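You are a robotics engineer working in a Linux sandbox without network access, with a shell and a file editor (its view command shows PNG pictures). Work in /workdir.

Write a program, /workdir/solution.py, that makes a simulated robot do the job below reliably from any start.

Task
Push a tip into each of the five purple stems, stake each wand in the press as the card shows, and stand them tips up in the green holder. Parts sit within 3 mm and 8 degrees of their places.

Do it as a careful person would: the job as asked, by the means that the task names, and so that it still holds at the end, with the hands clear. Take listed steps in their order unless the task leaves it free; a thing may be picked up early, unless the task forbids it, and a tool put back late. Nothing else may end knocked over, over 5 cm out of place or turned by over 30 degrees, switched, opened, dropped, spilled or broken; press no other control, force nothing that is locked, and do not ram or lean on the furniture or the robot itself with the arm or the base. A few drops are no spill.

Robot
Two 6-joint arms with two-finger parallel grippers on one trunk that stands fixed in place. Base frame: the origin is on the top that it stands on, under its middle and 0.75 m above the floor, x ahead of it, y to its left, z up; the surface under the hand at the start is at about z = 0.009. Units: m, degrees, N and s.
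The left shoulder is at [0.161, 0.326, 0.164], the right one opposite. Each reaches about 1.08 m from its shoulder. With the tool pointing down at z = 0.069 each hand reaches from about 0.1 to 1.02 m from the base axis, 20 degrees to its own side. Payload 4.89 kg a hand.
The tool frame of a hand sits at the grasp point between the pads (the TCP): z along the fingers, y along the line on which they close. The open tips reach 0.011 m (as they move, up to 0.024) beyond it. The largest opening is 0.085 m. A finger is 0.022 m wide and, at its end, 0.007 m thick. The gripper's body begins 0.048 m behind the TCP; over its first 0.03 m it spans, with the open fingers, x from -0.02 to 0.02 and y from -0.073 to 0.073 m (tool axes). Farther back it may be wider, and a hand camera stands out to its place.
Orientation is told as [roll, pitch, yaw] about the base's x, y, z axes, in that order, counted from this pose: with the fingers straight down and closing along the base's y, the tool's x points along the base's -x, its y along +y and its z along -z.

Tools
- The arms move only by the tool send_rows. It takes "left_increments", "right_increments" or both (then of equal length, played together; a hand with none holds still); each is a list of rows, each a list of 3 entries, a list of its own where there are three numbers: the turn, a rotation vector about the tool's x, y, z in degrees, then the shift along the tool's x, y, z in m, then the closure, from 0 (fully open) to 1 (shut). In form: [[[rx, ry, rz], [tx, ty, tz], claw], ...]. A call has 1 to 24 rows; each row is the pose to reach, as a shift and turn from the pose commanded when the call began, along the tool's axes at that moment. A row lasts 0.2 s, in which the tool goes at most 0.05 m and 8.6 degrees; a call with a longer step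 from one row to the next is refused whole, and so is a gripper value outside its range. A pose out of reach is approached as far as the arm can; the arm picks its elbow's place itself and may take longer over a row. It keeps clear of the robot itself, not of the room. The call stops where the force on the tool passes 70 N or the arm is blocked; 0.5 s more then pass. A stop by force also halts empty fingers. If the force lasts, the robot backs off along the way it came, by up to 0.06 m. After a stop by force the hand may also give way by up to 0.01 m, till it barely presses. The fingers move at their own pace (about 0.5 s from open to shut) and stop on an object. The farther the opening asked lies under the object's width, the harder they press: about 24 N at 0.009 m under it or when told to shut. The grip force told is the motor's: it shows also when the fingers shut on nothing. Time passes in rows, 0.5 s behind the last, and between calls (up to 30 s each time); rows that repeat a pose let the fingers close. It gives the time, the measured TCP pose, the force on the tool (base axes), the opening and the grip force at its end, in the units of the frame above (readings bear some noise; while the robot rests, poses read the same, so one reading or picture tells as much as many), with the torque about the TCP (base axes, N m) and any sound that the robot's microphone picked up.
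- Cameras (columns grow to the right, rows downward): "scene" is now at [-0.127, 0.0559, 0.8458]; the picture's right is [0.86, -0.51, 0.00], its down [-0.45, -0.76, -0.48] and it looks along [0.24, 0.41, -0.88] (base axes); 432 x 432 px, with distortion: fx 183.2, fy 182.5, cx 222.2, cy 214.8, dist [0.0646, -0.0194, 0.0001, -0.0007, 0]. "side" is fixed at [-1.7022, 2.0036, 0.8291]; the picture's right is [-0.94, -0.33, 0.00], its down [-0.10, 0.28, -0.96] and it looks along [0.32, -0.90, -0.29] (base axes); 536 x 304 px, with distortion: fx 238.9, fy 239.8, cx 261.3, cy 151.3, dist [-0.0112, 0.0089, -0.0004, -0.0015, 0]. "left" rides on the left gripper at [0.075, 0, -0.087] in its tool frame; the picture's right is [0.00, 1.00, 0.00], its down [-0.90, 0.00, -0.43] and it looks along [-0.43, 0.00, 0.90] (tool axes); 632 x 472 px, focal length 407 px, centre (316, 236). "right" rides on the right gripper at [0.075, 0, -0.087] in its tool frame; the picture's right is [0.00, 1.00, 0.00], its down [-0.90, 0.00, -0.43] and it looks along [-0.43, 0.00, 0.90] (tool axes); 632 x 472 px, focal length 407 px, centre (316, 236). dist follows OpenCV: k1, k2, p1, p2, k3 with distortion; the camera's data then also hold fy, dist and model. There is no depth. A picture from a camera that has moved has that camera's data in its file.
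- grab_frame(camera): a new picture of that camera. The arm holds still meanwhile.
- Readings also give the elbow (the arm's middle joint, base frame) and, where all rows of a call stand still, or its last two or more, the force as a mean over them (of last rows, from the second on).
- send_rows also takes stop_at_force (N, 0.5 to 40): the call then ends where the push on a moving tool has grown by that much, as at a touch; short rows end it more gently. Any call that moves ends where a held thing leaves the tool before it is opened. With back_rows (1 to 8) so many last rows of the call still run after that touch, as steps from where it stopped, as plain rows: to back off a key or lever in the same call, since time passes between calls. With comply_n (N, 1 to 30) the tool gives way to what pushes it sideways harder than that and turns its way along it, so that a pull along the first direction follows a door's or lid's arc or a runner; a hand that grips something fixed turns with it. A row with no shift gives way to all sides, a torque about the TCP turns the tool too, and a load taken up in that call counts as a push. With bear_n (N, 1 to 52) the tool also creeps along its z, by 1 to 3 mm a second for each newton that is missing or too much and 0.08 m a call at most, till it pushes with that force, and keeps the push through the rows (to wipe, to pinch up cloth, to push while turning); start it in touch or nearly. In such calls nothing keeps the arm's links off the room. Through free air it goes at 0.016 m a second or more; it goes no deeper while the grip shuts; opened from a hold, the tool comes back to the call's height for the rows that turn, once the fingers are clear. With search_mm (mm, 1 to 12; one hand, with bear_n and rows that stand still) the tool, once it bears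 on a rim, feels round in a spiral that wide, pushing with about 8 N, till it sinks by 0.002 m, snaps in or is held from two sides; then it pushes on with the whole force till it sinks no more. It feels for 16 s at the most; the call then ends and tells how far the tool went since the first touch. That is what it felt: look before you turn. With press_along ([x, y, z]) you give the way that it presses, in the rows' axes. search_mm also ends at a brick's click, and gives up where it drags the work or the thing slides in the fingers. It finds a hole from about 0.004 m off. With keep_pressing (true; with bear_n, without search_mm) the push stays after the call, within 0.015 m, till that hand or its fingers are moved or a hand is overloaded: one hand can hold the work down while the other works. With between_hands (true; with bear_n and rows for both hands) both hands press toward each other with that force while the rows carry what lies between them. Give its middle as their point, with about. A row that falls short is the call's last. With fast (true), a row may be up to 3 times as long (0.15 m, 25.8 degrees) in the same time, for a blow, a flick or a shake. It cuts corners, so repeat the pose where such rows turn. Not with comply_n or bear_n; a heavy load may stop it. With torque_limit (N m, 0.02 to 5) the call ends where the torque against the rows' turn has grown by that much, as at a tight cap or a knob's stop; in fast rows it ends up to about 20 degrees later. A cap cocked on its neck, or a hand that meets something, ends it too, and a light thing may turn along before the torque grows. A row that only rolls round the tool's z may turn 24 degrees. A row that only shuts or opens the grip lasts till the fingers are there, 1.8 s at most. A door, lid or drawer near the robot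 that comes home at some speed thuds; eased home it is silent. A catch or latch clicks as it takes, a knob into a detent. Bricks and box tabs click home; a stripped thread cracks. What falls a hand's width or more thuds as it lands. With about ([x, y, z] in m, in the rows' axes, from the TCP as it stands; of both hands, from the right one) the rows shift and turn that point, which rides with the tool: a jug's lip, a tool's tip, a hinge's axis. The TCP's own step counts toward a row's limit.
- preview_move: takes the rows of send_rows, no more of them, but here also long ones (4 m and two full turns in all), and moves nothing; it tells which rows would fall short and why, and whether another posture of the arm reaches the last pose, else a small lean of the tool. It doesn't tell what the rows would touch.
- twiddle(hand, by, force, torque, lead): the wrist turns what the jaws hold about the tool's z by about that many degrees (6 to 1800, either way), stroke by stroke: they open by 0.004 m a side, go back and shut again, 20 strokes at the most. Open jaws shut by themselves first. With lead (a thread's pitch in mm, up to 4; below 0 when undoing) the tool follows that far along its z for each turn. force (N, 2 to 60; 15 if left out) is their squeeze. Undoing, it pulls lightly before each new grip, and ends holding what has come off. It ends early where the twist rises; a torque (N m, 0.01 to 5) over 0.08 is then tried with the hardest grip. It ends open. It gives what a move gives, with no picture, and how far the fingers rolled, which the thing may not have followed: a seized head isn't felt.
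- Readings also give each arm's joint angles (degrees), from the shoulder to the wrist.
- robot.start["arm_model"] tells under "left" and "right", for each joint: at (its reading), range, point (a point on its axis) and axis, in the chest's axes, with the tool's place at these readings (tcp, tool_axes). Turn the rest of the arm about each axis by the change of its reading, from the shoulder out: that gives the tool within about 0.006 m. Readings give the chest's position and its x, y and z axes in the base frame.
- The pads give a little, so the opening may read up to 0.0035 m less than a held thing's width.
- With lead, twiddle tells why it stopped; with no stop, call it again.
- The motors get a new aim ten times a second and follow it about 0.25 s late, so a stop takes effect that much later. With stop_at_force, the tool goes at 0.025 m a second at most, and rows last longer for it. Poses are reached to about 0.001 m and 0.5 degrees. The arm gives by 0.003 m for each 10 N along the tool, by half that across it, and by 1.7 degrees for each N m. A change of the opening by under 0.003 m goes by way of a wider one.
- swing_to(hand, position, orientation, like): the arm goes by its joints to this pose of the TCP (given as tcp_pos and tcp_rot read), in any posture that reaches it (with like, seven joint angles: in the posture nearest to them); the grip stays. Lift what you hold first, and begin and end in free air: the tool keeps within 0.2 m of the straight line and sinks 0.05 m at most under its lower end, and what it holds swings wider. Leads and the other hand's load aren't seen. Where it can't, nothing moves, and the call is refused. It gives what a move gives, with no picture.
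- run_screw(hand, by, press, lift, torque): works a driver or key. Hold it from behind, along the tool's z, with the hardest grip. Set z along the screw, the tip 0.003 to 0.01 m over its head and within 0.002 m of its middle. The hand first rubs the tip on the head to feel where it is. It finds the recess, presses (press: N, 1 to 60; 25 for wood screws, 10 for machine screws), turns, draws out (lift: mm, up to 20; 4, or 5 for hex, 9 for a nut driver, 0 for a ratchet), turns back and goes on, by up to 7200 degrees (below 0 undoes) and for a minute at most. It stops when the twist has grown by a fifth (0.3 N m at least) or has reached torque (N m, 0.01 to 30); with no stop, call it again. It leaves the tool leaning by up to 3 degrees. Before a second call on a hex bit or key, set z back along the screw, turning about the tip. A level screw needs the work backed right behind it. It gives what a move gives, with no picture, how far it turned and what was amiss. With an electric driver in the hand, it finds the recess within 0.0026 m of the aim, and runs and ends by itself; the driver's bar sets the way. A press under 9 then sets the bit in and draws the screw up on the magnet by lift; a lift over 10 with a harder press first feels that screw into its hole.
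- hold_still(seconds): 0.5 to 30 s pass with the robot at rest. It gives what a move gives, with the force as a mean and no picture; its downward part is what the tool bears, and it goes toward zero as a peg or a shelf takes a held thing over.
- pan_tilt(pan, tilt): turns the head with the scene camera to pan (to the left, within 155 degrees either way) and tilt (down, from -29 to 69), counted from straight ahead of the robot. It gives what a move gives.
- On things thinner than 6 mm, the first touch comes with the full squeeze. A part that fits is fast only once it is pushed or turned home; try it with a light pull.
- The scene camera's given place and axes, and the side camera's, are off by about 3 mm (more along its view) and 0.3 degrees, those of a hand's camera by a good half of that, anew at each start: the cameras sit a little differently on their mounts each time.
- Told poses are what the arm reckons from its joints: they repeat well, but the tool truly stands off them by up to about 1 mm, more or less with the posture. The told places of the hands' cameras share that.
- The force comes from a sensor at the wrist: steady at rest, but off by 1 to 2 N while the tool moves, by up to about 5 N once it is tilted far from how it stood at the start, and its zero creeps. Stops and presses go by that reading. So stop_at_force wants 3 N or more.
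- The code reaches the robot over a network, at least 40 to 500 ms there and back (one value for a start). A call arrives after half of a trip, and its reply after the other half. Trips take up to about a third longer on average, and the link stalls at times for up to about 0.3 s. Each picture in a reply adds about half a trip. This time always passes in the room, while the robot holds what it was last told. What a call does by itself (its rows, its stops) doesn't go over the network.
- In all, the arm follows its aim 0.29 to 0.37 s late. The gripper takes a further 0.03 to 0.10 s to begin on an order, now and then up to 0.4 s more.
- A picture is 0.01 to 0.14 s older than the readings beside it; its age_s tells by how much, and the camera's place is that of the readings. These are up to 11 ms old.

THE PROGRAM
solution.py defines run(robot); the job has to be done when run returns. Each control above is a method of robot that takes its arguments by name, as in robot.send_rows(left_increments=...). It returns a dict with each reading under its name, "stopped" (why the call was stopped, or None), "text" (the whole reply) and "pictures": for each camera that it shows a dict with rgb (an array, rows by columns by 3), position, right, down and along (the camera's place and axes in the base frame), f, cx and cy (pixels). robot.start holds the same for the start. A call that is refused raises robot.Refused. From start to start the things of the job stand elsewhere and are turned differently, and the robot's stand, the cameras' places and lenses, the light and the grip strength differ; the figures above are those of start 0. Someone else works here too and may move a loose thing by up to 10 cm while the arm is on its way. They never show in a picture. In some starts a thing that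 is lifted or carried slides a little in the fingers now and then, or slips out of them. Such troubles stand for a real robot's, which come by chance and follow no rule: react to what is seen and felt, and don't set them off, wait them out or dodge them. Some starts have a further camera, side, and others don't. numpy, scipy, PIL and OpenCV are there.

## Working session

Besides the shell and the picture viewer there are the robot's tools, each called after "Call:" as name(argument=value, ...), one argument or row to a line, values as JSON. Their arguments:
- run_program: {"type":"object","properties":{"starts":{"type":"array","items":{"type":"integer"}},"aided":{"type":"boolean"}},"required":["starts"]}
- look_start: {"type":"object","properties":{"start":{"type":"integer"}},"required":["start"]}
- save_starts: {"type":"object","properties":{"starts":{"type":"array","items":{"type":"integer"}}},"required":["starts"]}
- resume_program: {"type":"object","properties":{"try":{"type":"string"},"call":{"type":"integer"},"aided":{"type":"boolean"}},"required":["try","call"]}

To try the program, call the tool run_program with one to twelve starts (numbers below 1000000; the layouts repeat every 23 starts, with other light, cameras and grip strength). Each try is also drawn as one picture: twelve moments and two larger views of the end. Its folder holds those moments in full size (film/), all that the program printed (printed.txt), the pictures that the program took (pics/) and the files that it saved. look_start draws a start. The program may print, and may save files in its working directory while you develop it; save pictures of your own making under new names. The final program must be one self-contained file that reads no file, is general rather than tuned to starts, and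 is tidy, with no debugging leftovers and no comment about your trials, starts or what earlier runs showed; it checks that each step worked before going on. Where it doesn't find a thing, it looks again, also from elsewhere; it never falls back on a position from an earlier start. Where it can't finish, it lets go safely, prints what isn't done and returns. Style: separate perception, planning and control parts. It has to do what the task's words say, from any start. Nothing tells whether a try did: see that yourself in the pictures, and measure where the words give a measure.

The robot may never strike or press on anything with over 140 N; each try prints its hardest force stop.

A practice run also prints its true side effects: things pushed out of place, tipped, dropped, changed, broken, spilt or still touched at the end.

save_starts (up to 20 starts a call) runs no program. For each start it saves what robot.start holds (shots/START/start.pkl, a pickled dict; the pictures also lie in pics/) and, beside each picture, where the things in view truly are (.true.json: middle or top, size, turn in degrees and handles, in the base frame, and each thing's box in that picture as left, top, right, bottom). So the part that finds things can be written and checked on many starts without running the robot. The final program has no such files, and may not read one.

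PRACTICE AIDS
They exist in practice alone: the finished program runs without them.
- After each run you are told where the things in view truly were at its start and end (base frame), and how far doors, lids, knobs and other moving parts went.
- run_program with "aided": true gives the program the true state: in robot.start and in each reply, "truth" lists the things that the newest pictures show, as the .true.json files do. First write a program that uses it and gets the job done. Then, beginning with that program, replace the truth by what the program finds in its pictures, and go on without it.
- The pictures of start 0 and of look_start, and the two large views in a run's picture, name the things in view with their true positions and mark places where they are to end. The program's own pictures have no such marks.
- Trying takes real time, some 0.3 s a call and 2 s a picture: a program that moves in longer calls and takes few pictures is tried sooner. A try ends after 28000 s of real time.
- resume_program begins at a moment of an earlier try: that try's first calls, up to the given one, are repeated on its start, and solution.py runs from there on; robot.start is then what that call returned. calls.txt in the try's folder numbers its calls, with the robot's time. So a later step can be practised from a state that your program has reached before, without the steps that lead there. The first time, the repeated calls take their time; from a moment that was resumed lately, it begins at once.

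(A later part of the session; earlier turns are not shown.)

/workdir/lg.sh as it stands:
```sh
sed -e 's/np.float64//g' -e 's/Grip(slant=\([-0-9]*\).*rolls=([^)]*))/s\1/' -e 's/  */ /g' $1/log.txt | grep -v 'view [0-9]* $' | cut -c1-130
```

```bash
cd /workdir; cat src/22_parts.py; cat dev.py drop.py
```

```text
STEM_SOLIDS = [np.r_[drum(CAP_R - 0.0007, 0, CAP_LEN), drum(CAP_R, 0.0007, CAP_LEN)],
               drum(SHAFT_R, CAP_LEN, STEM_LEN - 0.0003)]
STEM_CORE = np.r_[drum(0.7 * CAP_R, 0.003, CAP_LEN - 0.002)[::6], np.outer(np.linspace(0.027, 0.051, 12), Z)]
STEM_ENDS = np.array([0, STEM_LEN])


def directions(count):
    """Unit vectors spread evenly over the sphere."""
    heights = np.linspace(-1, 1, count)
    return np.array([np.sqrt(1 - z * z) * heading(137.508 * k) + z * Z for k, z in enumerate(heights)])


def nudged(rod, values):
    """The rod shifted, and turned about a point near its middle."""
    pivot = rod.at(0.02)
    return Rod(rod.foot - pivot, rod.axis).moved(Pose.of(values).shifted(pivot))


def fit_stem(views, rod, spread, shown, reaches=(8, 4, 2.5, 2)):
    """The stem near this rod, and its fit."""
    fit = fit_outline(views, "purple", STEM_SOLIDS,
                      lambda values, view: view.camera.inverse() * rod_frame(nudged(rod, values)), spread, reaches, shown)
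    return nudged(rod, fit.values), fit


def uncovered(rod, tipped):
    """Tells which points of a stem are not down in a rack's hole, in the shade at its foot or behind its tip."""
    floor = RACK_TOP + 0.002 if rod.lean < 45 and rod.foot[2] > HOLE_FLOOR / 2 else 0.002
    top = STEM_LEN - 0.001 if tipped else np.inf
    return lambda points: (rod_frame(rod).apply(points)[:, 2] > floor) & (points[:, 2] < top)


def crossing(origins, rays):
    """The point nearest to all rays, and how far it is from the farthest."""
    flat = np.eye(3) - rays[:, :, None] * rays[:, None, :]
    point = np.linalg.solve(flat.sum(0) + 1e-9 * np.eye(3), np.einsum("kij,kj->i", flat, origins))
    return point, norm(np.einsum("kij,kj->ki", flat, point - origins)).max()


class Shadow:
    """What is purple in a view, leaving out the drawings on the card."""

    def __init__(self, view, card):
        self.view = view
        mask = ndimage.binary_closing(view.mask("purple"), iterations=2)
        for patch in blobs(ndimage.binary_fill_holes(mask) & ~mask, 1):
            mask[patch[:, 1], patch[:, 0]] = np.median(view.rgb[patch[:, 1], patch[:, 0]]) < 50
        self.mask = mask.astype(np.float32)
        self.open = np.zeros(mask.shape, np.uint8)
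        self.open[2:-2, 2:-2] = 1
        self.hide(view.tool, gripper_solids(view.gap))
        self.hide(card, [np.array([(share * CARD_RISE[0], y, share * CARD_RISE[1])
                                   for share in np.linspace(0.25, 1, 12)
                                   for y in np.linspace(-CARD_HALF, CARD_HALF, 20)])])

    def hide(self, pose, solids):
        for solid in solids:
            seen = self.view.camera.local(pose.apply(solid))
            pixels = self.view.pixels(seen[seen[:, 2] > 0.01])
            if len(pixels) > 2:
                cv2.fillConvexPoly(self.open, cv2.convexHull(np.round(pixels).astype(np.int32)), 0)

    def caps(self):
        """For each thick spot, the ray to it and how far off it would be if it were a cap."""
        depth = cv2.GaussianBlur(ndimage.distance_transform_edt(self.mask), (0, 0), 1.5)
        spots = np.argwhere((depth > 4) & (depth == ndimage.maximum_filter(depth, 11)))
        return [(self.view.rays(spot[::-1])[0], CAP_R * self.view.focal[0] / (depth[tuple(spot)] + 1)) for spot in spots]

    def votes(self, points):
        """For each point 1 on purple, -1 off it and 0 out of sight."""
        seen = self.view.camera.local(points)
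        pixels = self.view.pixels(seen)
        return (2 * sample(self.mask, pixels) - 1) * sample(self.open, pixels) * self.view.unscreened(seen)

    def vote(self, rod):
        return self.votes(rod_frame(rod).apply(STEM_CORE)).mean()


def guess_stems(shadows):
    """For each place where two views agree on a cap, rods that point the ways that are most purple."""
    caps = [(shadow.view.camera.p, *cap) for shadow in shadows for cap in shadow.caps()]
    ways = directions(700)
    for pair in itertools.combinations(caps, 2):
        origins, rays, ranges = (np.array(part) for part in zip(*pair))
        if norm(origins[0] - origins[1]) < 0.03:
            continue
        middle, miss = crossing(origins, rays)
        sizes = norm(middle - origins) / ranges
        if miss < 0.003 and 0 < middle[2] < 0.12 and sizes.min() > 0.55 and sizes.max() < 1.7:
            shafts = middle + ways[:, None] * np.linspace(0.014, 0.041, 10)[:, None]
            scores = sum(np.maximum(shadow.votes(shafts), -0.5).mean(1) for shadow in shadows) - 9 * (shafts[:, -1, 2] < -0.002)
            peaks = [k for k in np.argsort(-scores)[:80] if scores[k] == scores[ways @ ways[k] > 0.9].max()]
            yield [Rod(middle - CAP_LEN / 2 * ways[k], ways[k]) for k in peaks[:3]]


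def parallax(views, point):
    """The widest angle between the lines of sight to the point."""
    return max((angle_between(point - a.camera.p, point - b.camera.p) for a in views for b in views), default=0)


def resting_poses(rod):
    """Poses with the cap near this rod's in which a stem stands or lies flat on the bench, the plate or a rack."""
    cap = rod.at(CAP_LEN / 2)
    for level, (axis, height) in itertools.product(LEVELS, ((Z, CAP_LEN / 2), (unit(rod.axis * (1, 1, 0)), CAP_R))):
        if abs(cap[2] - level - height) < 0.007 and angle_between(axis, rod.axis) < 50:
            yield Rod(np.r_[cap[:2], level + height] - CAP_LEN / 2 * axis, axis)


def likeliest_stem(views, guess, tipped):
    """The stem near the guess that fits the views best, rather one at rest than a leaning one; and its support."""
    def support(fit):
        return min(fit.support(), fit.support(CAP_LEN + 0.001) + 0.25)

    rod, _ = fit_stem(views, guess, (0.003,) * 3 + (10,) * 3, uncovered(guess, tipped), (8, 4))
    rod, fit = fit_stem(views, rod, (0.003,) * 3 + (10,) * 3, uncovered(rod, tipped), (6, 3, 2))
    sunk = rod_frame(rod).apply(np.concatenate(STEM_SOLIDS))[:, 2].min() < -0.003
    results = [(rod, 0 if sunk else support(fit) - 0.06)]
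    for resting in resting_poses(rod):
        resting, fit = fit_stem(views, resting, (0.003, 0.003, 0.0003, 0, 0, 5), uncovered(resting, tipped), (8, 5, 3, 2))
        results.append((resting, support(fit)))
    return max(results, key=lambda result: result[1])


def find_stems(views, card, tipped):
    """Every stem that at least two of the views show, however it stands or lies."""
    shadows = [Shadow(view, card) for view in views]

    def votes(rod):
        return np.array([shadow.vote(rod) for shadow in shadows])

    def showing(rod, least):
        return list(itertools.compress(views, votes(rod) > least))

    def fits(guesses):
        for guess in guesses:
            if len(showing(guess, 0.1)) > 1:
                rod, support = likeliest_stem(showing(guess, 0), guess, tipped)
                log("   stem?", rod.foot.round(4), rod.axis.round(2), round(support, 2), votes(rod).round(1))  # dev
                if support > (0.66 if votes(rod).sum() > 1.3 else 0.76) and parallax(showing(rod, 0.2), rod.foot) > 15:
                    yield rod, support + 0.1 * votes(rod).sum()
                    if support > 0.8:
                        return

    stems = []
    for guesses in sorted(guess_stems(shadows), key=lambda rods: -np.maximum(votes(rods[0]), 0).sum()):
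        rod, _ = max(fits(guesses), key=lambda result: result[1], default=(None, 0))
        if rod:
            stems.append(rod)
            for shadow in shadows:
                shadow.hide(rod_frame(rod), STEM_SOLIDS)
    return stems


def shows(view, rod):
    """Whether a stem at this rod would be in plain sight."""
    points = rod.at(np.linspace(0, STEM_LEN, 20))
    return np.mean(in_sight(view, view.project(points)) & view.unscreened(view.camera.local(points))) > 0.7


def refit_stem(view, rod, tipped):
    """The stem as this one view shows it, if it is still within a few millimetres of the rod; else None."""
    sight = unit(rod.at(CAP_LEN) - view.camera.p)
    sideways = unit(np.cross(sight, Z))
    ways = np.array([sideways, np.cross(sideways, sight if sight[2] > -0.45 else Z)])

    def moved(values):
        return nudged(rod, np.r_[values[:2] @ ways, values[2] * Z])

    fit = fit_outline([view], "purple", STEM_SOLIDS, lambda values, _: view.camera.inverse() * rod_frame(moved(values)),
                      (0.001, 0.001, 2), (9, 6, 4, 2.5, 2), uncovered(rod, tipped))
    supports = fit.support(), fit.support(CAP_LEN + 0.001, unseen=1), fit.support(STEM_LEN - 0.001, unseen=1)
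    log("   refit", ((moved(fit.values).foot - rod.foot) * 1000).round(2), np.round(supports, 2), len(fit.points))  # dev
    return moved(fit.values) if supports[0] > 0.68 and min(supports) > 0.35 and len(fit.points) > 20 else None


def fit_held_stem(view, hold, tipped):
    """How the stem sits in the tool's frame, and whether it has slid from where it was gripped."""
    view = view.from_tool()
    around = view.project(hold.foot) + lattice(range(-45, 46, 5), range(-45, 46, 5))
    mirroring = sample(view.mask("green").astype(np.float32), around).mean() > 0.02
    low, high = CAP_LEN / 2 if mirroring else -np.inf, STEM_LEN - 0.001 * tipped

    def fitted(rod, slide, twist):
        def purple(points):
            x, y, z = np.abs(rod_frame(rod).apply(points)).T
            lit = (x > PAD_HALF + 0.001) | (y < view.gap / 2 - 0.003) | (z > finger_reach(view.gap) + 0.001)
            return lit & (low < points[:, 2]) & (points[:, 2] < high)

        found, fit = fit_stem([view], rod, (slide, 0.0005, slide, 0.3, twist, 0.3), purple, (5, 3, 2))
        return found, fit.error() + 15 * norm(found.foot - hold.foot), len(fit.points)

    unmoved, error, count = fitted(hold, 0.0003, 0.3)
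    log("   count", count)  # dev
    if count < 20:
        return hold, False
    slides = lattice(np.arange(-0.009, 0.007, 0.003), (-0.004, 0, 0.006, 0.012)) if error > 1.5 else ()
    slid, least, _ = min((fitted(nudged(hold, (x, 0, z, 0, 0, 0)), 0.002, 2) for x, z in slides),
                         key=lambda result: result[1], default=(hold, error, count))
    log("   held", round(error, 2), round(least, 2), ((slid.foot - hold.foot) * 1000).round(1), round(angle_between(slid.axis, hold.axis), 1))  # dev
    if least < min(1.5, error - 0.9) and max(norm(slid.at(STEM_ENDS) - hold.at(STEM_ENDS))) > 0.003:
        return slid, True
    return (unmoved if error < 1.5 else hold), False


TIP_PROFILE = [(0.0021, SHANK_LEN), (0.0026, 0.011), (HEAD_R, 0.015), (0.0023, 0.021), (0.0012, TIP_LEN - 0.0004)]
TIP_SOLIDS = [drum(SHANK_R, 0.0002, SHANK_LEN), np.concatenate([drum(radius, z, z) for radius, z in TIP_PROFILE])]


def fit_tip(views, rod, spread, floor=-1.0, reaches=(4, 2.5, 2)):
    fit = fit_outline(views, "white", TIP_SOLIDS,
                      lambda values, view: view.camera.inverse() * rod_frame(nudged(rod, values)),
                      spread, reaches, lambda points: rod_frame(rod).apply(points)[:, 2] > floor)
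    return nudged(rod, fit.values), fit


def streaks(view):
    """For each small bright streak, the rays to its two ends."""
    white = view.strength("white")
    above = cv2.morphologyEx(white, cv2.MORPH_TOPHAT, cv2.getStructuringElement(cv2.MORPH_ELLIPSE, (15, 15)))
    peak = cv2.dilate(above, np.ones((7, 7)))
    found = []
    for patch in blobs((above > 0.1 * white + 4) & (above > 0.45 * peak), 25):
        spreads, ways = np.linalg.eigh(np.cov(patch.T))
        along = (patch - patch.mean(0)) @ ways[:, 1]
        if spreads[1] > 4 * spreads[0] > 2 and np.ptp(along) < 80:
            found.append(view.rays(patch.mean(0) + np.outer([along.min(), along.max()], ways[:, 1])))
    return found


def guess_tips(views):
    """Rods where two views agree on a bright streak of a tip's length."""
    sights = [(view.camera.p, streaks(view)) for view in views]
    for (first, some), (second, others) in itertools.combinations(sights, 2):
        for one, other, order in itertools.product(some, others, (1, -1)):
            if abs(unit(np.cross(one.sum(0), other.sum(0))) @ (first - second)) > 0.003:
                continue
            ends, misses = zip(*(crossing(np.array([first, second]), np.array(rays)) for rays in zip(one, other[::order])))
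            middle, axis = np.mean(ends, axis=0), unit(ends[1] - ends[0])
            if max(misses) < 0.003 and 0.019 < norm(ends[1] - ends[0]) < 0.032 and -0.002 < middle[2] < 0.09:
                yield Rod(middle - TIP_LEN / 2 * axis, axis)


def bright_width(views, rod, lengths):
    """How wide the bright streak along the rod is at these lengths."""
    widths = []
    for view in views:
        points = rod.at(np.asarray(lengths))
        pixels = view.project(points)
        metre = 1000 * (view.project(points + 0.001 * unit(np.cross(rod.axis, points - view.camera.p))) - pixels)
        edges = [find_edges(view.strength("white"), pixels + side * 0.0016 * metre, side * unit(metre), 3)[0] for side in (1, -1)]
        widths += list((0.0032 + sum(edges) / norm(metre))[in_sight(view, pixels)])
    return np.median(widths) if widths else np.inf


def shank_first(views, rod):
    """The rod or its reverse, whichever has the thinner end at its foot."""
    rods = (rod, Rod(rod.at(TIP_LEN), -rod.axis))
    log("   ends", [round(1000 * bright_width(views, rod, np.linspace(0.003, 0.005, 5)), 2) for rod in rods])  # dev
    return min(rods, key=lambda rod: bright_width(views, rod, np.linspace(0.003, 0.005, 5)))


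def settled_tip(views, rod):
    """The tip laid flat, if it lies on the bench, the press's plate or a rack."""
    middle, axis = rod.at(TIP_LEN / 2), unit(rod.axis * (1, 1, 0))
    for level in HEAD_R + np.array(LEVELS):
        if abs(rod.axis[2]) < 0.17 and abs(middle[2] - level) < 0.002:
            flat = Rod(np.r_[middle[:2], level] - TIP_LEN / 2 * axis, axis)
            return fit_tip(views, flat, (0.001, 0.001, 0, 0, 0, 3))[0]
    return rod


def find_tips(views, known):
    """Every loose tip that at least two of the views show, away from the known capsules."""
    tips, taken = [], list(known)
    for guess in guess_tips(views):
        if Capsules(taken).distance(guess.at([TIP_LEN / 2]))[0] < 0.001:
            continue
        rod, fit = fit_tip(views, guess, (0.002,) * 3 + (8,) * 3)
        if fit.support() > 0.7:
            rod, fit = fit_tip(views, shank_first(views, rod), (0.001,) * 3 + (4,) * 3)
            log("   tip?", rod.at(0.014).round(4), rod.axis.round(2), round(fit.support(), 2))  # dev
            taken += part_capsules(rod, TIP_LEN)
            tips += [settled_tip(views, rod)] if fit.support() > 0.8 else []
    return tips


def find_card(views, station):
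    """The card's pose from the red line along its foot, or None."""
    usual = station * Pose(np.r_[CARD_FOOT, 0], np.eye(3))
    pixels = [(view, np.argwhere(view.mask("red"))[:, ::-1]) for view in views]
    points = usual.local(np.concatenate([np.zeros((0, 3))] + [
        view.on_level(some, CARD_LINE[2]) for view, some in pixels if len(some)]))
    points = points[(np.abs(points[:, 0]) < 0.12) & (np.abs(points[:, 1]) < CARD_HALF + 0.1)]
    if len(points) < 100:
        return None
    bands = []
    for angle in np.arange(-30, 30.1, 0.5):
        counts, edges = np.histogram(points @ heading(angle), np.arange(-0.2, 0.2, 0.001))
        counts = ndimage.gaussian_filter1d(counts.astype(float), 2)
        bands.append((counts.max(), angle, edges[np.argmax(counts)]))
    _, angle, far = max(bands)
    spans = np.sort(points[np.abs(points @ heading(angle) - far) < 0.004] @ heading(angle + 90))
    line = max(np.split(spans, np.nonzero(np.diff(spans) > 0.015)[0] + 1), key=len)
    if np.ptp(line) < 0.08:
        return None
    end = spans[spans < line[0] + 2 * CARD_LINE[1]][-3]
    return usual * level_pose((0, 0, 0, angle)) * Pose(np.r_[far - CARD_LINE[0], end - CARD_LINE[1], 0], np.eye(3))


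import pickle,time,traceback
np.set_printoptions(suppress=True)
_LOG=open('log.txt','w');_TR=open('trace.txt','w');_N=[0];_R=[None]
def log(*a):
    print('%6.1f'%(_R[0].clock if _R[0] else 0),*a,file=_LOG,flush=True)
class _Tap:
    def __init__(s,robot): s.r=robot;s.start=robot.start;s.Refused=robot.Refused;s.truth=None;s.clock=0;s.n=0
    def __getattr__(s,k):
        f=getattr(s.r,k)
        def call(**kw):
            r=f(**kw);s.n+=1;s.clock=r.get('clock',s.clock)
            if k=='grab_frame': s.truth=r.get('truth')
            elif 'left_tcp_pos' in r: print(s.n,s.clock,len(kw.get('left_increments',[])),(np.array(r['left_tcp_pos'])*1000).round(1),r['left_tcp_rot'],r['left_force'],r['left_finger_gap'],r['left_grasp_force'],(r['stopped'] or '')[:70],*[l for l in r['text'].splitlines() if l.startswith('heard')],file=_TR,flush=True)
            if 'heard' in r['text'] and 'thud' in r['text']: log('THUD')
            return r
        return call
def record(mover,picture,view):
    tap=_R[0];w=mover.world;R=lambda r:None if r is None else (r.foot,r.axis)
    d=dict(picture={k:v for k,v in picture.items() if k!='rgb'},png=cv2.imencode('.png',picture['rgb'])[1],tool=(view.tool.p,view.tool.R),gap=view.gap,mount=(mover.mount.p,mover.mount.R),truth=tap.truth,hold=R(mover.hold),
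      length=mover.part and mover.part.length,station=(w.station.p,w.station.R),card=(w.card.p,w.card.R),body=w.body,
      stems=[(R(p.rod),p.length,p.staked,p.lost) for p in w.stems],tips=[(R(p.rod),p.length,False,p.lost) for p in w.tips])
    pickle.dump(d,open('v%03d.pkl'%tap.n,'wb'))
    o=''
    if tap.truth:
        if mover.part:
            tip=mover.part.length==TIP_LEN;c=mover.hold.moved(view.tool).at(0.014 if tip else 0.027)
            ts=[t for t in tap.truth if t['name']==('doe foot tip' if tip else 'purple stem')]
            if ts:
                t=min(ts,key=lambda t:norm(t['centre']-c));e=(t['centre']-c)*1000
                if norm(e)<25: o+=' TRUE held off %s tilt %s/%.0f%s'%(e.round(1),t.get('tilt'),mover.hold.moved(view.tool).lean,' SLIDE' if norm(e)>2 else '')
        o+=''.join(' %s=%s'%(t['name'][:5],t['now']) for t in tap.truth if t.get('moves')=='slides' and t['now']>0.0005)
    log('  view',tap.n,o)
_run=run
def run(robot):
    import builtins
    _R[0]=_Tap(robot);p=builtins.print
    def pr(*a,**k):
        p(*a,**k)
        if 'file' not in k: log('PRINT',*a)
    globals()['print']=pr
    try: _run(_R[0])
    except Exception: log(traceback.format_exc());raise
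def live(r,press):
    o=''
    for t in r.get('truth') or []:
        if t['name']=='purple stem' and abs(t['centre'][1]-press.p[1])<0.1: o+=' w%s t%s'%(np.round((np.array(t['centre'])-(0.25,round(press.p[1],2),0))*1000).astype(int),t.get('tilt'))
        if t.get('moves')=='slides': o+=' %s=%.1f'%(t['name'][0],t['now']*1000)
    return o
def gd(g):
    R=g.tool.R;e=g.tool.apply(finger_reach(g.width)*Z)*1000
    if abs(R[2,1])>0.9: return 'end%d%+d'%(g.width*1000,e[0])
    return 's%d@%d%+d'%(round(np.degrees(np.arctan2(R[2,0],-R[2,2]))),round(e[2]),round(-e[1]))+('C' if g.width>0.01 else '')+('n' if g.opening<0.014 else '')+('k%d' % round(np.degrees(np.arcsin(R[2,1]))) if abs(R[2,1])>0.01 else '')
# dev: deliberate drops in mid-carry, to test the recovery
DROP=dict(stem=2,tip=2,wand=3);_P=dict(stem=0.4,tip=0.45,wand=0.35);_G=[None]
_reach=Mover.reach
def reach(self,goal):
    if _G[0] is None: _G[0]=np.random.default_rng(int(self.world.card.p[0]*1e7))
    g=_G[0];h=self.hand
    if self.part:
        k={TIP_LEN:'tip',STEM_LEN:'stem',WAND_LEN:'wand'}[self.part.length]
        if DROP[k]>0 and norm((goal.p-h.aim.p)[:2])>0.045 and g.random()<_P[k]:
            legs=self.planner().way(h.aim,goal)
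            if legs:
                DROP[k]-=1
                P=[pose for leg in legs for pose in spaced(leg,0.022,8.0,eased=True)];n=g.integers(1,len(P))
                self.check(h.send(P[:max(n-4,0)]));P=P[max(n-4,0):n+2]+[P[min(n+1,len(P)-1)]]*2;c=1-min(h.gap+0.004,0.085)/FULL_GAP
                rows=[[s.rotvec().tolist(),s.p.tolist(),h.closure if i<len(P)-4 else c] for i,s in enumerate(h.aim.inverse()*p for p in P)]
                h.reply=h.robot.send_rows(left_increments=rows);h.closure=c;h.doubt=16*h.PLAY;h.aim=h.pose if h.reply['stopped'] else P[-1]
                log('DROP',k,self.world.station.local(self.foot()).round(3));self.check('loss')
    return _reach(self,goal)
Mover.reach=reach
```

```bash
cd /workdir; for d in runs/047_* runs/050_*; do echo $d $(tail -1 $d/log.txt | cut -c1-110) views=$(grep -c ' view ' $d/log.txt) calls=$(wc -l < $d/calls.txt); done; ls -l --time-style=full-iso runs/050_start*/log.txt | awk '{print $7,$9}'
```

```text
runs/047_start17 702.2 PRINT All five wands are staked and stand in the green holder. views=68 calls=370
runs/047_start18 741.7 PRINT All five wands are staked and stand in the green holder. views=68 calls=381
runs/047_start19 928.3 PRINT All five wands are staked and stand in the green holder. views=83 calls=467
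runs/047_start20 944.1 PRINT All five wands are staked and stand in the green holder. views=89 calls=469
runs/047_start21 1062.2 PRINT All five wands are staked and stand in the green holder. views=95 calls=536
runs/047_start22 1166.1 PRINT All five wands are staked and stand in the green holder. views=97 calls=559
runs/047_start25 1311.2 PRINT All five wands are staked and stand in the green holder. views=107 calls=567
runs/047_start26 752.9 PRINT All five wands are staked and stand in the green holder. views=68 calls=394
runs/047_start28 2149.5 PRINT All five wands are staked and stand in the green holder. views=179 calls=923
runs/047_start30 761.6 PRINT All five wands are staked and stand in the green holder. views=68 calls=371
runs/047_start31 971.3 PRINT All five wands are staked and stand in the green holder. views=83 calls=456
runs/047_start32 902.7 PRINT All five wands are staked and stand in the green holder. views=87 calls=476
runs/050_start46 1623.1 PRINT All five wands are staked and stand in the green holder. views=159 calls=739
runs/050_start47 7031.1 PRINT Not done: of five stems, 2 lack a tip, 2 aren't staked and 2 don't stand in the green holder. views=734 calls=2261
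runs/050_start48 3602.1 PRINT Not done: of five stems, 2 lack a tip, 2 aren't staked and 2 don't stand in the green holder. views=410 calls=1284
runs/050_start49 5203.3 PRINT Not done: of five stems, 3 lack a tip, 3 aren't staked and 3 don't stand in the green holder. views=354 calls=1674
runs/050_start50 3662.8 PRINT Not done: of five stems, 1 lack a tip, 1 aren't staked and 1 don't stand in the green holder. views=335 calls=1162
runs/050_start51 1569.0 PRINT Not done: of five stems, 2 lack a tip, 2 aren't staked and 2 don't stand in the green holder. views=128 calls=537
runs/050_start53 2847.1 PRINT Not done: of five stems, 1 lack a tip, 1 aren't staked and 1 don't stand in the green holder. views=307 calls=1156
runs/050_start56 2962.1 PRINT Not done: of five stems, 1 lack a tip, 1 aren't staked and 1 don't stand in the green holder. views=175 calls=986
runs/050_start57 4333.3 PRINT Not done: of five stems, 2 lack a tip, 2 aren't staked and 2 don't stand in the green holder. views=264 calls=1364
runs/050_start58 2334.1 PRINT Not done: of five stems, 0 lack a tip, 1 aren't staked and 1 don't stand in the green holder. views=196 calls=1028
runs/050_start60 2772.3 PRINT Not done: of five stems, 2 lack a tip, 2 aren't staked and 2 don't stand in the green holder. views=264 calls=894
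runs/050_start62 5693.7 PRINT Not done: of five stems, 1 lack a tip, 1 aren't staked and 1 don't stand in the green holder. views=581 calls=2081
02:46:13.894186258 runs/050_start46/log.txt
05:31:19.465741410 runs/050_start47/log.txt
03:24:45.826082432 runs/050_start48/log.txt
08:21:50.485281946 runs/050_start49/log.txt
03:27:52.570074045 runs/050_start50/log.txt
02:55:25.210161499 runs/050_start51/log.txt
03:15:28.618107455 runs/050_start53/log.txt
06:12:25.893630645 runs/050_start56/log.txt
08:40:58.341230397 runs/050_start57/log.txt
02:59:47.150149736 runs/050_start58/log.txt
03:36:19.702051270 runs/050_start60/log.txt
04:18:01.313938926 runs/050_start62/log.txt
```

```bash
cd /workdir; for s in 50 51 56; do echo == $s; ./lg.sh runs/050_start$s | grep -E 'DROP|PRINT|pick|gap|met|tip\?|fishing|STOP' | awk '/DROP tip/{f=1} f' | head -60 | cut -c1-120; done
```

```text
== 50
 336.1 DROP tip [0.018 0.286 0.085]
 336.1 PRINT Setback: the part slipped out of the fingers.
 362.4 tip? [0.2395 0.6799 0.003 ] [0.98 0.04 0.18] 0.72
 425.2 tip? [0.2396 0.6798 0.0033] [-1. -0. -0.1] 0.83
 425.2 pick [0.06 0.355 0.014] [0. 0. 1.] s0@13+0 -> [0.018 0.286 0.059] 0.06
 441.6 gap 0.0048 [-0.17 -0.17 0.24] 6.8
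 448.0 DROP tip [0.02 0.288 0.083]
 448.0 PRINT Setback: the part slipped out of the fingers.
 473.6 tip? [0.2785 0.6933 0.0016] [-0.95 -0.29 0.12] 0.95
 473.6 pick [0.102 0.355 0.014] [0. 0. 1.] s0@13+0 -> [0.018 0.286 0.059] 0.08
 491.0 gap 0.0048 [ 0.23 -0.19 0.04] 5.9
 515.4 pick [0.144 0.355 0.014] [0. 0. 1.] s0@13+0 -> [0.06 0.285 0.059] 0.09
 527.0 gap 0.0048 [ 0.13 -0. 0.44] 6.3
 553.6 pick [0.042 0.328 0.003] [-0.96 -0.29 0. ] end28+0 -> [-0.13 0.305 0.004] 3.77
 571.3 met [ 0.1 0. -2.1] [0.3 0.4 1.6]
 588.1 gap 0.0056 [ 0.33 0.14 -1.09] 38.1
 622.7 tip? [0.1186 0.6886 0.0068] [-0.85 0.42 -0.32] 0.9
 622.7 tip? [0.1185 0.69 0.0024] [-0.92 0.38 -0.09] 0.95
 622.7 pick [-0.119 0.313 0.012] [-0.85 0.42 -0.32] s-55@19-5 -> [0.101 0.284 0.059] 2.64
 650.3 PRINT Setback: the fingers didn't get the part.
 677.4 tip? [0.1941 0.6926 0.0029] [-1. 0.09 0.01] 0.94
 677.4 pick [-0.042 0.321 0.003] [-1. 0.09 0. ] s90@20+1 -> [0.101 0.284 0.059] 1.26
 699.7 met [ 0.3 -0.1 -1.3] [-0.4 0.4 1.1]
 706.7 PRINT Setback: the fingers didn't get the part.
 727.6 tip? [0.1937 0.695 0.0027] [-1. 0.09 -0. ] 0.95
 727.6 pick [-0.042 0.324 0.003] [-1. 0.09 0. ] s-65@19-3 -> [0.101 0.284 0.059] 2.69
 746.7 met [-0. -0.1 -1.5] [-1.2 1.1 2.4]
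 753.5 PRINT Setback: the fingers didn't get the part.
 769.7 tip? [0.1979 0.6988 0.0029] [-0.99 -0.1 -0.09] 0.9
 769.7 pick [-0.038 0.33 0.003] [-0.99 -0.11 0. ] s75@19-1 -> [0.101 0.284 0.059] 3.88
 789.9 met [ 0.5 0.1 -1.4] [-0.3 -0.5 0.9]
 793.1 gap 0.0051 [ 0.16 0.3 -0.24] 36.5
 834.0 pick [0.004 0.309 0.003] [-1. 0.03 0. ] end27-9 -> [-0.123 0.307 0.004] 3.28
 849.9 met [ 0.6 -0.4 -2.4] [-0.2 -0.5 1.1]
 856.2 gap 0.028 [ 0.66 -0.39 -1. ] 12.5
 887.2 tip? [0.1209 0.6891 0.0034] [ 0.5 -0.86 0.05] 0.92
 887.2 pick [-0.136 0.331 0.003] [ 0.51 -0.86 0. ] s90@20+1 -> [0.144 0.285 0.059] 1.81
 906.5 met [-0.2 -0.4 -1.3] [-0.5 -0.5 1.1]
 913.0 PRINT Setback: the fingers didn't get the part.
1055.5 tip? [0.243 0.506 0.0682] [ 0.01 1. -0.08] 0.72
1079.0 tip? [0.1976 0.2291 0.0175] [-0.17 0.98 -0.06] 0.8
1109.9 tip? [0.2277 0.516 0.061 ] [-0.19 -0.71 -0.68] 0.71
1685.7 tip? [0.2151 0.5191 0.0417] [-0.34 0.9 -0.26] 1.0
1685.7 PRINT Setback: no grip reaches a part.
1794.7 tip? [0.226 0.4868 0.029 ] [ 0.05 -0.99 -0.13] 0.8
1824.4 tip? [0.2978 0.4965 0.0768] [ 0.54 -0.46 -0.7 ] 0.81
1824.4 pick [0.04 0.133 0.087] [ 0.54 -0.46 -0.7 ] s90@32+2n -> [-0.138 0.327 0.004] 2.78
1875.3 PRINT Setback: the fingers didn't get the part.
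1972.3 tip? [0.2429 0.5046 0.0681] [-0.11 0.98 -0.18] 0.73
2190.3 tip? [0.3008 0.2911 0.0245] [ 0.9 -0.11 -0.42] 0.71
2295.5 tip? [0.2444 0.2443 0.0578] [-0.4 0.38 -0.83] 0.73
2409.0 tip? [0.4554 0.0329 0.0156] [-0.45 -0.21 0.87] 0.59
2505.3 tip? [0.209 0.3931 0.0265] [-0.99 -0.1 -0.03] 0.82
2505.3 tip? [0.2261 0.4255 0.0222] [-0.16 -0.96 -0.23] 0.7
2575.4 tip? [0.2432 0.5065 0.0682] [-0.06 0.99 -0.13] 0.7
2685.9 tip? [0.2228 0.4721 0.0663] [0.2 0.13 0.97] 0.71
3031.0 pick [0.102 0.284 0.011] [0. 0. 1.] s70@21+7C -> [-0.053 0.015 0.054] 1.3
3053.9 gap 0.0179 [0.13 0.64 1.81] 40.1
3087.1 pick [-0.052 0.012 0.046] [1. 0.06 0. ] s60@20+4C -> [-0.024 -0.285 0.012] 1.25
3097.4 gap 0.0184 [-0.54 0.07 0.42] 39.8
== 51
 498.9 DROP tip [-0.024 0.285 0.085]
 498.9 PRINT Setback: the part slipped out of the fingers.
 528.9 tip? [0.2273 0.3973 0.004 ] [ 0.99 -0.14 0.08] 0.97
 528.9 pick [0.018 0.355 0.014] [0. 0. 1.] s-20@15+1 -> [-0.024 0.285 0.059] 0.59
 546.0 gap 0.0056 [-0.6 0.1 -0.17] 7.0
 550.2 DROP tip [-0.002 0.323 0.063]
 550.2 PRINT Setback: the part slipped out of the fingers.
 579.9 tip? [0.2588 0.3921 0.0036] [ 1. -0.04 0.05] 0.94
 579.9 pick [0.06 0.355 0.014] [0. 0. 1.] s-10@14+0 -> [-0.024 0.285 0.059] 0.48
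 598.1 gap 0.0056 [ 0.24 -0.08 -0.43] 6.2
 624.8 pick [0.102 0.355 0.014] [0. 0. 1.] s0@13+0 -> [0.019 0.285 0.059] 0.45
 635.4 gap 0.0056 [ 0. -0.08 -0.03] 6.4
 657.9 pick [0.144 0.355 0.014] [0. 0. 1.] s0@13+0 -> [0.06 0.285 0.059] 0.12
 668.4 gap 0.0056 [-0.1 0.02 -0.13] 6.7
 694.7 PRINT Setback: no grip reaches a part.
 733.4 tip? [0.2594 0.3923 0.0033] [-1. 0.02 -0.05] 0.78
 762.6 tip? [0.2581 0.3919 0.0034] [ 1. -0.02 0.06] 0.81
 762.6 fishing -4.1 3.05 s71@16+5nk2
 762.6 fishing -4.1 3.62 s66@17+6k-16
 762.6 fishing -4.0 3.11 s-72@20+5nk2
 762.6 PRINT Setback: no grip reaches a part.
 814.1 tip? [0.2586 0.3922 0.003 ] [ 1. -0.03 0.09] 0.97
 814.1 PRINT Setback: no grip reaches a part.
 843.6 tip? [0.2586 0.3921 0.0029] [ 1. -0.04 0.06] 0.86
 843.6 tip? [0.2269 0.3972 0.0035] [ 0.99 -0.13 0.07] 0.98
 843.6 fishing -4.0 3.21 s-73@0+3nk4
 843.6 fishing -4.2 3.44 s73@16+3nk-3
 843.6 fishing -4.0 2.97 s-81@24+5nk3
 843.6 PRINT Setback: no grip reaches a part.
 887.1 tip? [0.2585 0.3922 0.0027] [ 1. -0.02 0.08] 0.97
 887.1 pick [0.06 0.285 0.011] [0. 0. 1.] s70@21+7C -> [-0.053 0.015 0.054] 1.21
 904.3 gap 0.0175 [-0.24 -0.17 -0.16] 39.6
 941.7 pick [-0.051 0.016 0.046] [1. 0. 0.] s60@20+4C -> [-0.024 -0.285 0.012] 1.11
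 950.8 gap 0.0175 [-0.45 0.16 -0.45] 39.9
 962.8 DROP wand [-0.024 -0.285 0.062]
 962.8 PRINT Setback: the part slipped out of the fingers.
 980.5 STOP None [ 0.1 0.2 -0.6] [-0.00217196 0.00540394 -0.00050934] ['left hand out of reach, approached as far as the
 982.0 STOP None [-0.2 -0.3 -0.4] [-0.00207196 0.00540394 -0.00050934] ['left hand out of reach, approached as far as th
 983.6 STOP None [ 0.1 0.1 -0.8] [-0.00207196 0.00540394 -0.00060934] ['left hand out of reach, approached as far as the
 985.0 STOP None [-0.1 0. -0.9] [-0.01312995 0.02766094 0.00798906] ['left hand out of reach, approached as far as the a
 986.3 STOP None [ 0.1 0.2 -1.4] [-0.01312995 0.02766094 0.00798906] ['left hand out of reach, approached as far as the 
 987.6 STOP None [ 0.2 -0.2 -1.1] [-0.01312995 0.02766094 0.00798906] ['left hand out of reach, approached as far as the
 989.0 STOP None [ 0.2 -0.1 -0.9] [-0.01200422 0.02671618 -0.03525036] ['left hand out of reach, approached as far as th
 990.3 STOP None [ 0.2 -0.1 -0.9] [-0.01200422 0.02671618 -0.03525036] ['left hand out of reach, approached as far as th
 991.6 STOP None [ 0.3 -0.3 -0.9] [-0.01200422 0.02671618 -0.03525036] ['left hand out of reach, approached as far as th
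 994.2 pick [-0.022 -0.269 0.02 ] [0. 0. 1.] s-15@36+1 -> [ 0.018 -0.285 0.012] 0.59
1005.5 gap 0.0056 [ 0.07 -0.28 0.37] 37.3
1019.6 pick [0.019 0.285 0.011] [0. 0. 1.] s70@21+7C -> [-0.053 0.015 0.054] 1.25
1042.6 gap 0.0185 [-0.34 0.09 0.44] 40.2
1082.8 pick [-0.05 0.015 0.046] [1. 0.01 0. ] s60@20+4C -> [-0.024 -0.285 0.012] 1.42
1091.8 gap 0.0185 [-0.12 -0.02 -0.25] 40.3
1112.8 pick [-0.024 0.286 0.011] [0. 0. 1.] s-15@36+1 -> [0.06 0.285 0.012] 0.67
1129.3 gap 0.0056 [-0.19 0.34 -0. ] 38.0
1143.8 pick [0.06 0.285 0.011] [0. 0. 1.] s70@21+7C -> [-0.053 0.015 0.054] 1.22
1159.4 gap 0.0185 [0.12 0.19 0.04] 39.2
1198.8 pick [-0.051 0.016 0.046] [ 1. -0. 0.] s55@15+1C -> [ 0.06 -0.285 0.015] 1.6
1208.0 gap 0.0185 [ 0.16 -0.22 -0.01] 39.8
1229.3 fishing -2.9 1.88 s-71@15+2nk-1
1229.3 fishing -2.1 2.03 s-71@13+0n
1229.3 fishing -3.0 2.03 s-74@15+3nk-1
== 56
 479.6 DROP tip [0.06 0.285 0.085]
 479.6 PRINT Setback: the part slipped out of the fingers.
 497.5 tip? [0.326 0.7678 0.0033] [ 0.74 -0.68 0. ] 0.95
 497.5 tip? [0.3325 0.8594 0.0046] [ 0.99 0.06 -0.1 ] 0.73
 497.5 pick [0.102 0.355 0.014] [0. 0. 1.] s0@13+0 -> [0.06 0.285 0.059] 0.06
 514.8 gap 0.0056 [ 0.12 0.01 -0.25] 3.9
 537.0 pick [0.144 0.355 0.014] [0. 0. 1.] s0@13+0 -> [0.102 0.285 0.059] 0.05
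 547.5 gap 0.0056 [ 0.12 0.28 -0.35] 3.9
 569.4 PRINT Setback: no grip reaches a part.
 619.7 tip? [0.3262 0.7676 0.0044] [ 0.73 -0.68 0.03] 0.86
 619.7 fishing 1.6 -1.96 s-90@24+5k60
 619.7 pick [0.066 0.257 0.002] [ 0.74 -0.67 0. ] s-90@24+5k60 -> None -1.96
 689.9 gap 0.0056 [0.14 0.68 1.6 ] 6.6
 726.5 tip? [0.1192 0.7881 0.0027] [-0.01 1. -0.03] 0.94
 726.5 PRINT Setback: no grip reaches a part.
 770.4 tip? [0.1191 0.788 0.003 ] [ 0. 1. -0.02] 0.94
 770.4 fishing 1.5 -2.04 end5+0
 770.4 pick [-0.131 0.254 0.002] [0. 1. 0.] end5+0 -> None -2.04
 817.5 met [ 0. -0.3 -1.7] [-0.1 0.9 -0.3]
 842.2 gap 0.0056 [-0.37 -0.13 2.14] 13.3
 884.0 tip? [0.1206 0.7771 0.0037] [-0.01 1. 0.01] 0.95
 884.0 tip? [0.1206 0.7768 0.0037] [-0.01 1. -0.01] 0.95
 884.0 PRINT Setback: no grip reaches a part.
 936.5 tip? [0.1206 0.7771 0.003 ] [-0.01 1. -0.02] 0.95
 936.5 fishing 1.6 -2.05 end5+0
 936.5 pick [-0.129 0.243 0.002] [-0.02 1. 0. ] end5+0 -> None -2.05
 984.9 met [-0.1 0. -1.8] [-0.3 1.1 0. ]
1007.3 gap 0.0056 [-0.08 0.43 2.17] 22.3
1039.3 tip? [0.1192 0.7611 0.0034] [-0.01 1. -0.02] 0.92
1039.3 tip? [0.1199 0.7604 0.0065] [-0.07 0.95 -0.29] 0.89
1039.3 tip? [0.2557 0.7185 0.008 ] [-0.3 0.28 0.91] 0.0
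1039.3 PRINT Setback: no grip reaches a part.
1083.9 tip? [0.1191 0.7609 0.0031] [-0. 1. -0.01] 0.92
1083.9 fishing 1.5 -2.0 s90@24+5k-64
1083.9 pick [-0.131 0.227 0.002] [0. 1. 0.] s90@24+5k-64 -> None -2.0
1129.6 met [ 0.1 -0. -2.1] [-0.3 1.3 0.6]
1153.6 gap 0.0056 [-0.25 0.4 1.96] 22.1
1189.6 tip? [0.1188 0.7432 0.0033] [ 0. 1. -0.02] 0.94
1189.6 PRINT Setback: no grip reaches a part.
1249.0 tip? [0.119 0.7434 0.0034] [-0. 1. -0.01] 0.93
1249.0 tip? [0.119 0.7434 0.0034] [-0. 1. -0.01] 0.94
1249.0 fishing 1.5 -1.99 s90@24+5k61
1249.0 pick [-0.131 0.209 0.002] [0. 1. 0.] s90@24+5k61 -> None -1.99
1297.0 met [-0.1 0.1 -1.9] [-0.7 1.4 0.5]
1321.8 gap 0.0056 [-0.12 -0.16 1.99] 22.0
1369.0 tip? [0.1198 0.7238 0.003 ] [-0. 1. -0.01] 0.94
1369.0 tip? [0.2065 0.6181 0.0189] [ 0.99 0.13 -0.02] 0.81
1369.0 PRINT Setback: no grip reaches a part.
1413.8 tip? [0.1199 0.7256 0.0046] [ 0.09 -0.91 0.4 ] 0.84
1413.8 tip? [0.119 0.7252 0.0011] [-0.11 -0.88 -0.46] 0.78
1413.8 pick [-0.131 0.218 -0.001] [ 0.09 -0.91 0.4 ] s85@20+1 -> [0.143 0.284 0.059] 0.75
1435.1 PRINT Setback: the fingers didn't get the part.
1451.3 tip? [0.1215 0.7219 0.0029] [-0.02 1. 0.01] 0.94
1451.3 fishing 1.5 -2.03 end5+0
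1451.3 pick [-0.128 0.188 0.002] [-0.02 1. 0. ] end5+0 -> None -2.03
1497.3 met [-0.5 0.4 -1.8] [-0.8 1.4 0.7]
1523.7 gap 0.0052 [-0.18 0.56 2.2 ] 21.9
1559.5 tip? [0.1212 0.7112 0.0031] [ 0.01 1. -0.01] 0.98
1559.5 PRINT Setback: no grip reaches a part.
1618.5 tip? [0.1214 0.7107 0.0039] [ 0. 1. -0.02] 0.9
```

```bash
cd /workdir; awk '$2>695 && $2<708 || $2>743 && $2<755 || $2>786 && $2<797|| $2>903 && $2<915' runs/050_start50/trace.txt | cut -c1-200; cat slips.py; python3 slips.py 04 | tail -50 | cut -c1-160
```

```text
261 695.2 2 [188.2 692.6  55.6] [0.1, 0.0, -4.9] [-0.2, -0.5, 1.8] 0.0147 0.1 
262 697.8 7 [188.3 693.   25.6] [0.1, 0.0, -4.9] [-0.1, 0.4, 0.9] 0.0147 0.1 
263 699.7 7 [188.5 693.   24.3] [0.1, 0.0, -4.9] [-0.4, 0.4, 1.1] 0.0147 0.0 stopped in row 5 (left hand): the force on the tool changed by as much
264 701.2 2 [188.3 692.8  25.4] [0.1, 0.0, -4.9] [0.2, 0.5, 1.4] 0.0147 0.1 
265 702.9 2 [188.4 693.7  28.5] [0.3, 0.0, -4.9] [0.2, -0.4, 9.7] 0.0 32.0 
266 704.8 1 [188.4 693.8  28.2] [0.1, 0.0, -4.9] [0.4, 0.7, 0.1] 0.0147 0.0 
267 706.7 4 [187.8 692.7  70.2] [0.1, 0.0, -4.9] [-0.4, 0.1, 0.9] 0.0147 0.1 
280 744.6 7 [178.4 696.7  28.1] [0.0, 24.9, 174.8] [-1.3, 0.4, 1.9] 0.0147 0.1 
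281 746.7 7 [178.3 696.3  26.5] [0.0, 24.9, 174.8] [-1.2, 1.1, 2.4] 0.0147 0.0 stopped in row 6 (left hand): the force on the tool changed by as much
282 748.2 2 [178.3 696.5  27.4] [0.0, 24.9, 174.8] [-2.0, 0.0, 1.7] 0.0147 0.1 
283 750.0 2 [177.9 697.   28.5] [-0.1, 24.9, 174.8] [-2.4, 0.6, 5.2] 0.0 31.7 
284 751.5 1 [178.7 696.2  27.4] [-0.2, 24.9, 174.8] [-1.5, -0.3, 2.2] 0.0147 0.0 
285 753.5 4 [178.6 696.2  72.4] [-0.2, 24.9, 174.8] [-1.4, -0.4, 1.7] 0.0147 0.2 
297 787.7 7 [186.2 697.6  27.8] [0.1, -15.1, 6.2] [-1.0, -0.4, 1.5] 0.0147 0.0 
298 789.9 7 [186.3 697.6  26.2] [0.1, -15.1, 6.2] [-0.3, -0.5, 0.9] 0.0147 0.0 stopped in row 6 (left hand): the force on the tool changed by as much
299 791.4 2 [186.  697.7  27.4] [0.1, -15.1, 6.2] [-0.3, -0.5, 1.3] 0.0147 0.0 
300 793.1 2 [186.  697.8  27.4] [0.1, -15.1, 6.2] [-0.1, -0.4, 1.6] 0.0051 36.5 
301 795.4 6 [186.4 697.4  57.2] [0.1, -15.1, 6.2] [-0.9, 0.1, 0.8] 0.0051 37.2 
343 904.4 7 [123.9 683.8  25.7] [-0.2, 0.0, 120.7] [0.3, -0.6, 1.2] 0.0147 0.1 
344 906.5 7 [123.9 683.7  24.3] [-0.2, 0.0, 120.7] [-0.5, -0.5, 1.1] 0.0147 0.0 stopped in row 5 (left hand): the force on the tool changed by as much
345 908.0 2 [123.9 683.7  25.3] [-0.2, 0.0, 120.7] [-0.2, 0.5, 0.7] 0.0147 0.1 
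346 909.6 2 [123.9 683.7  25.3] [-0.2, 0.0, 120.7] [0.0, 0.7, 0.6] 0.0 32.6 
347 911.1 1 [123.9 683.7  25.3] [-0.2, 0.0, 120.7] [-0.3, 0.8, 0.8] 0.0147 0.1 
348 913.0 4 [124.4 684.1  69.9] [-0.2, 0.0, 120.7] [-0.6, -0.2, 0.4] 0.0147 0.0 
from lib import *
import sys
for d in sorted(glob.glob('runs/%s_start*'%sys.argv[1])):
    L=open(d+'/log.txt').read().splitlines();T=[l for l in open(d+'/trace.txt') if 'left the tool' in l]
    y0=float(re.search(r'calibrated \[ ?\S+ +(\S+)',' '.join(L))[1])-0.285
    for i,l in enumerate(L):
        if 'slipped out' in l:
            t=float(l.split()[0]);tr=min(T,key=lambda x:abs(float(x.split()[1])-t)) if T else None
            p=np.array(re.search(r'\[(.*?)\]',tr)[1].split(),float)-(250,y0*1000,0) if tr else 0
            b=[x for x in L[:i] if ' pick ' in x][-1];a=([x for x in L[i:] if ' pick ' in x]+['0 pick none'])[0]
            f=lambda x:re.sub(r' +',' ',x.split('pick')[1].split('->')[0])
            print(d[9:],int(t),f(b),'| hand',np.round(p),'|',f(a),'+%ds'%(float(a.split()[0])-t))
```

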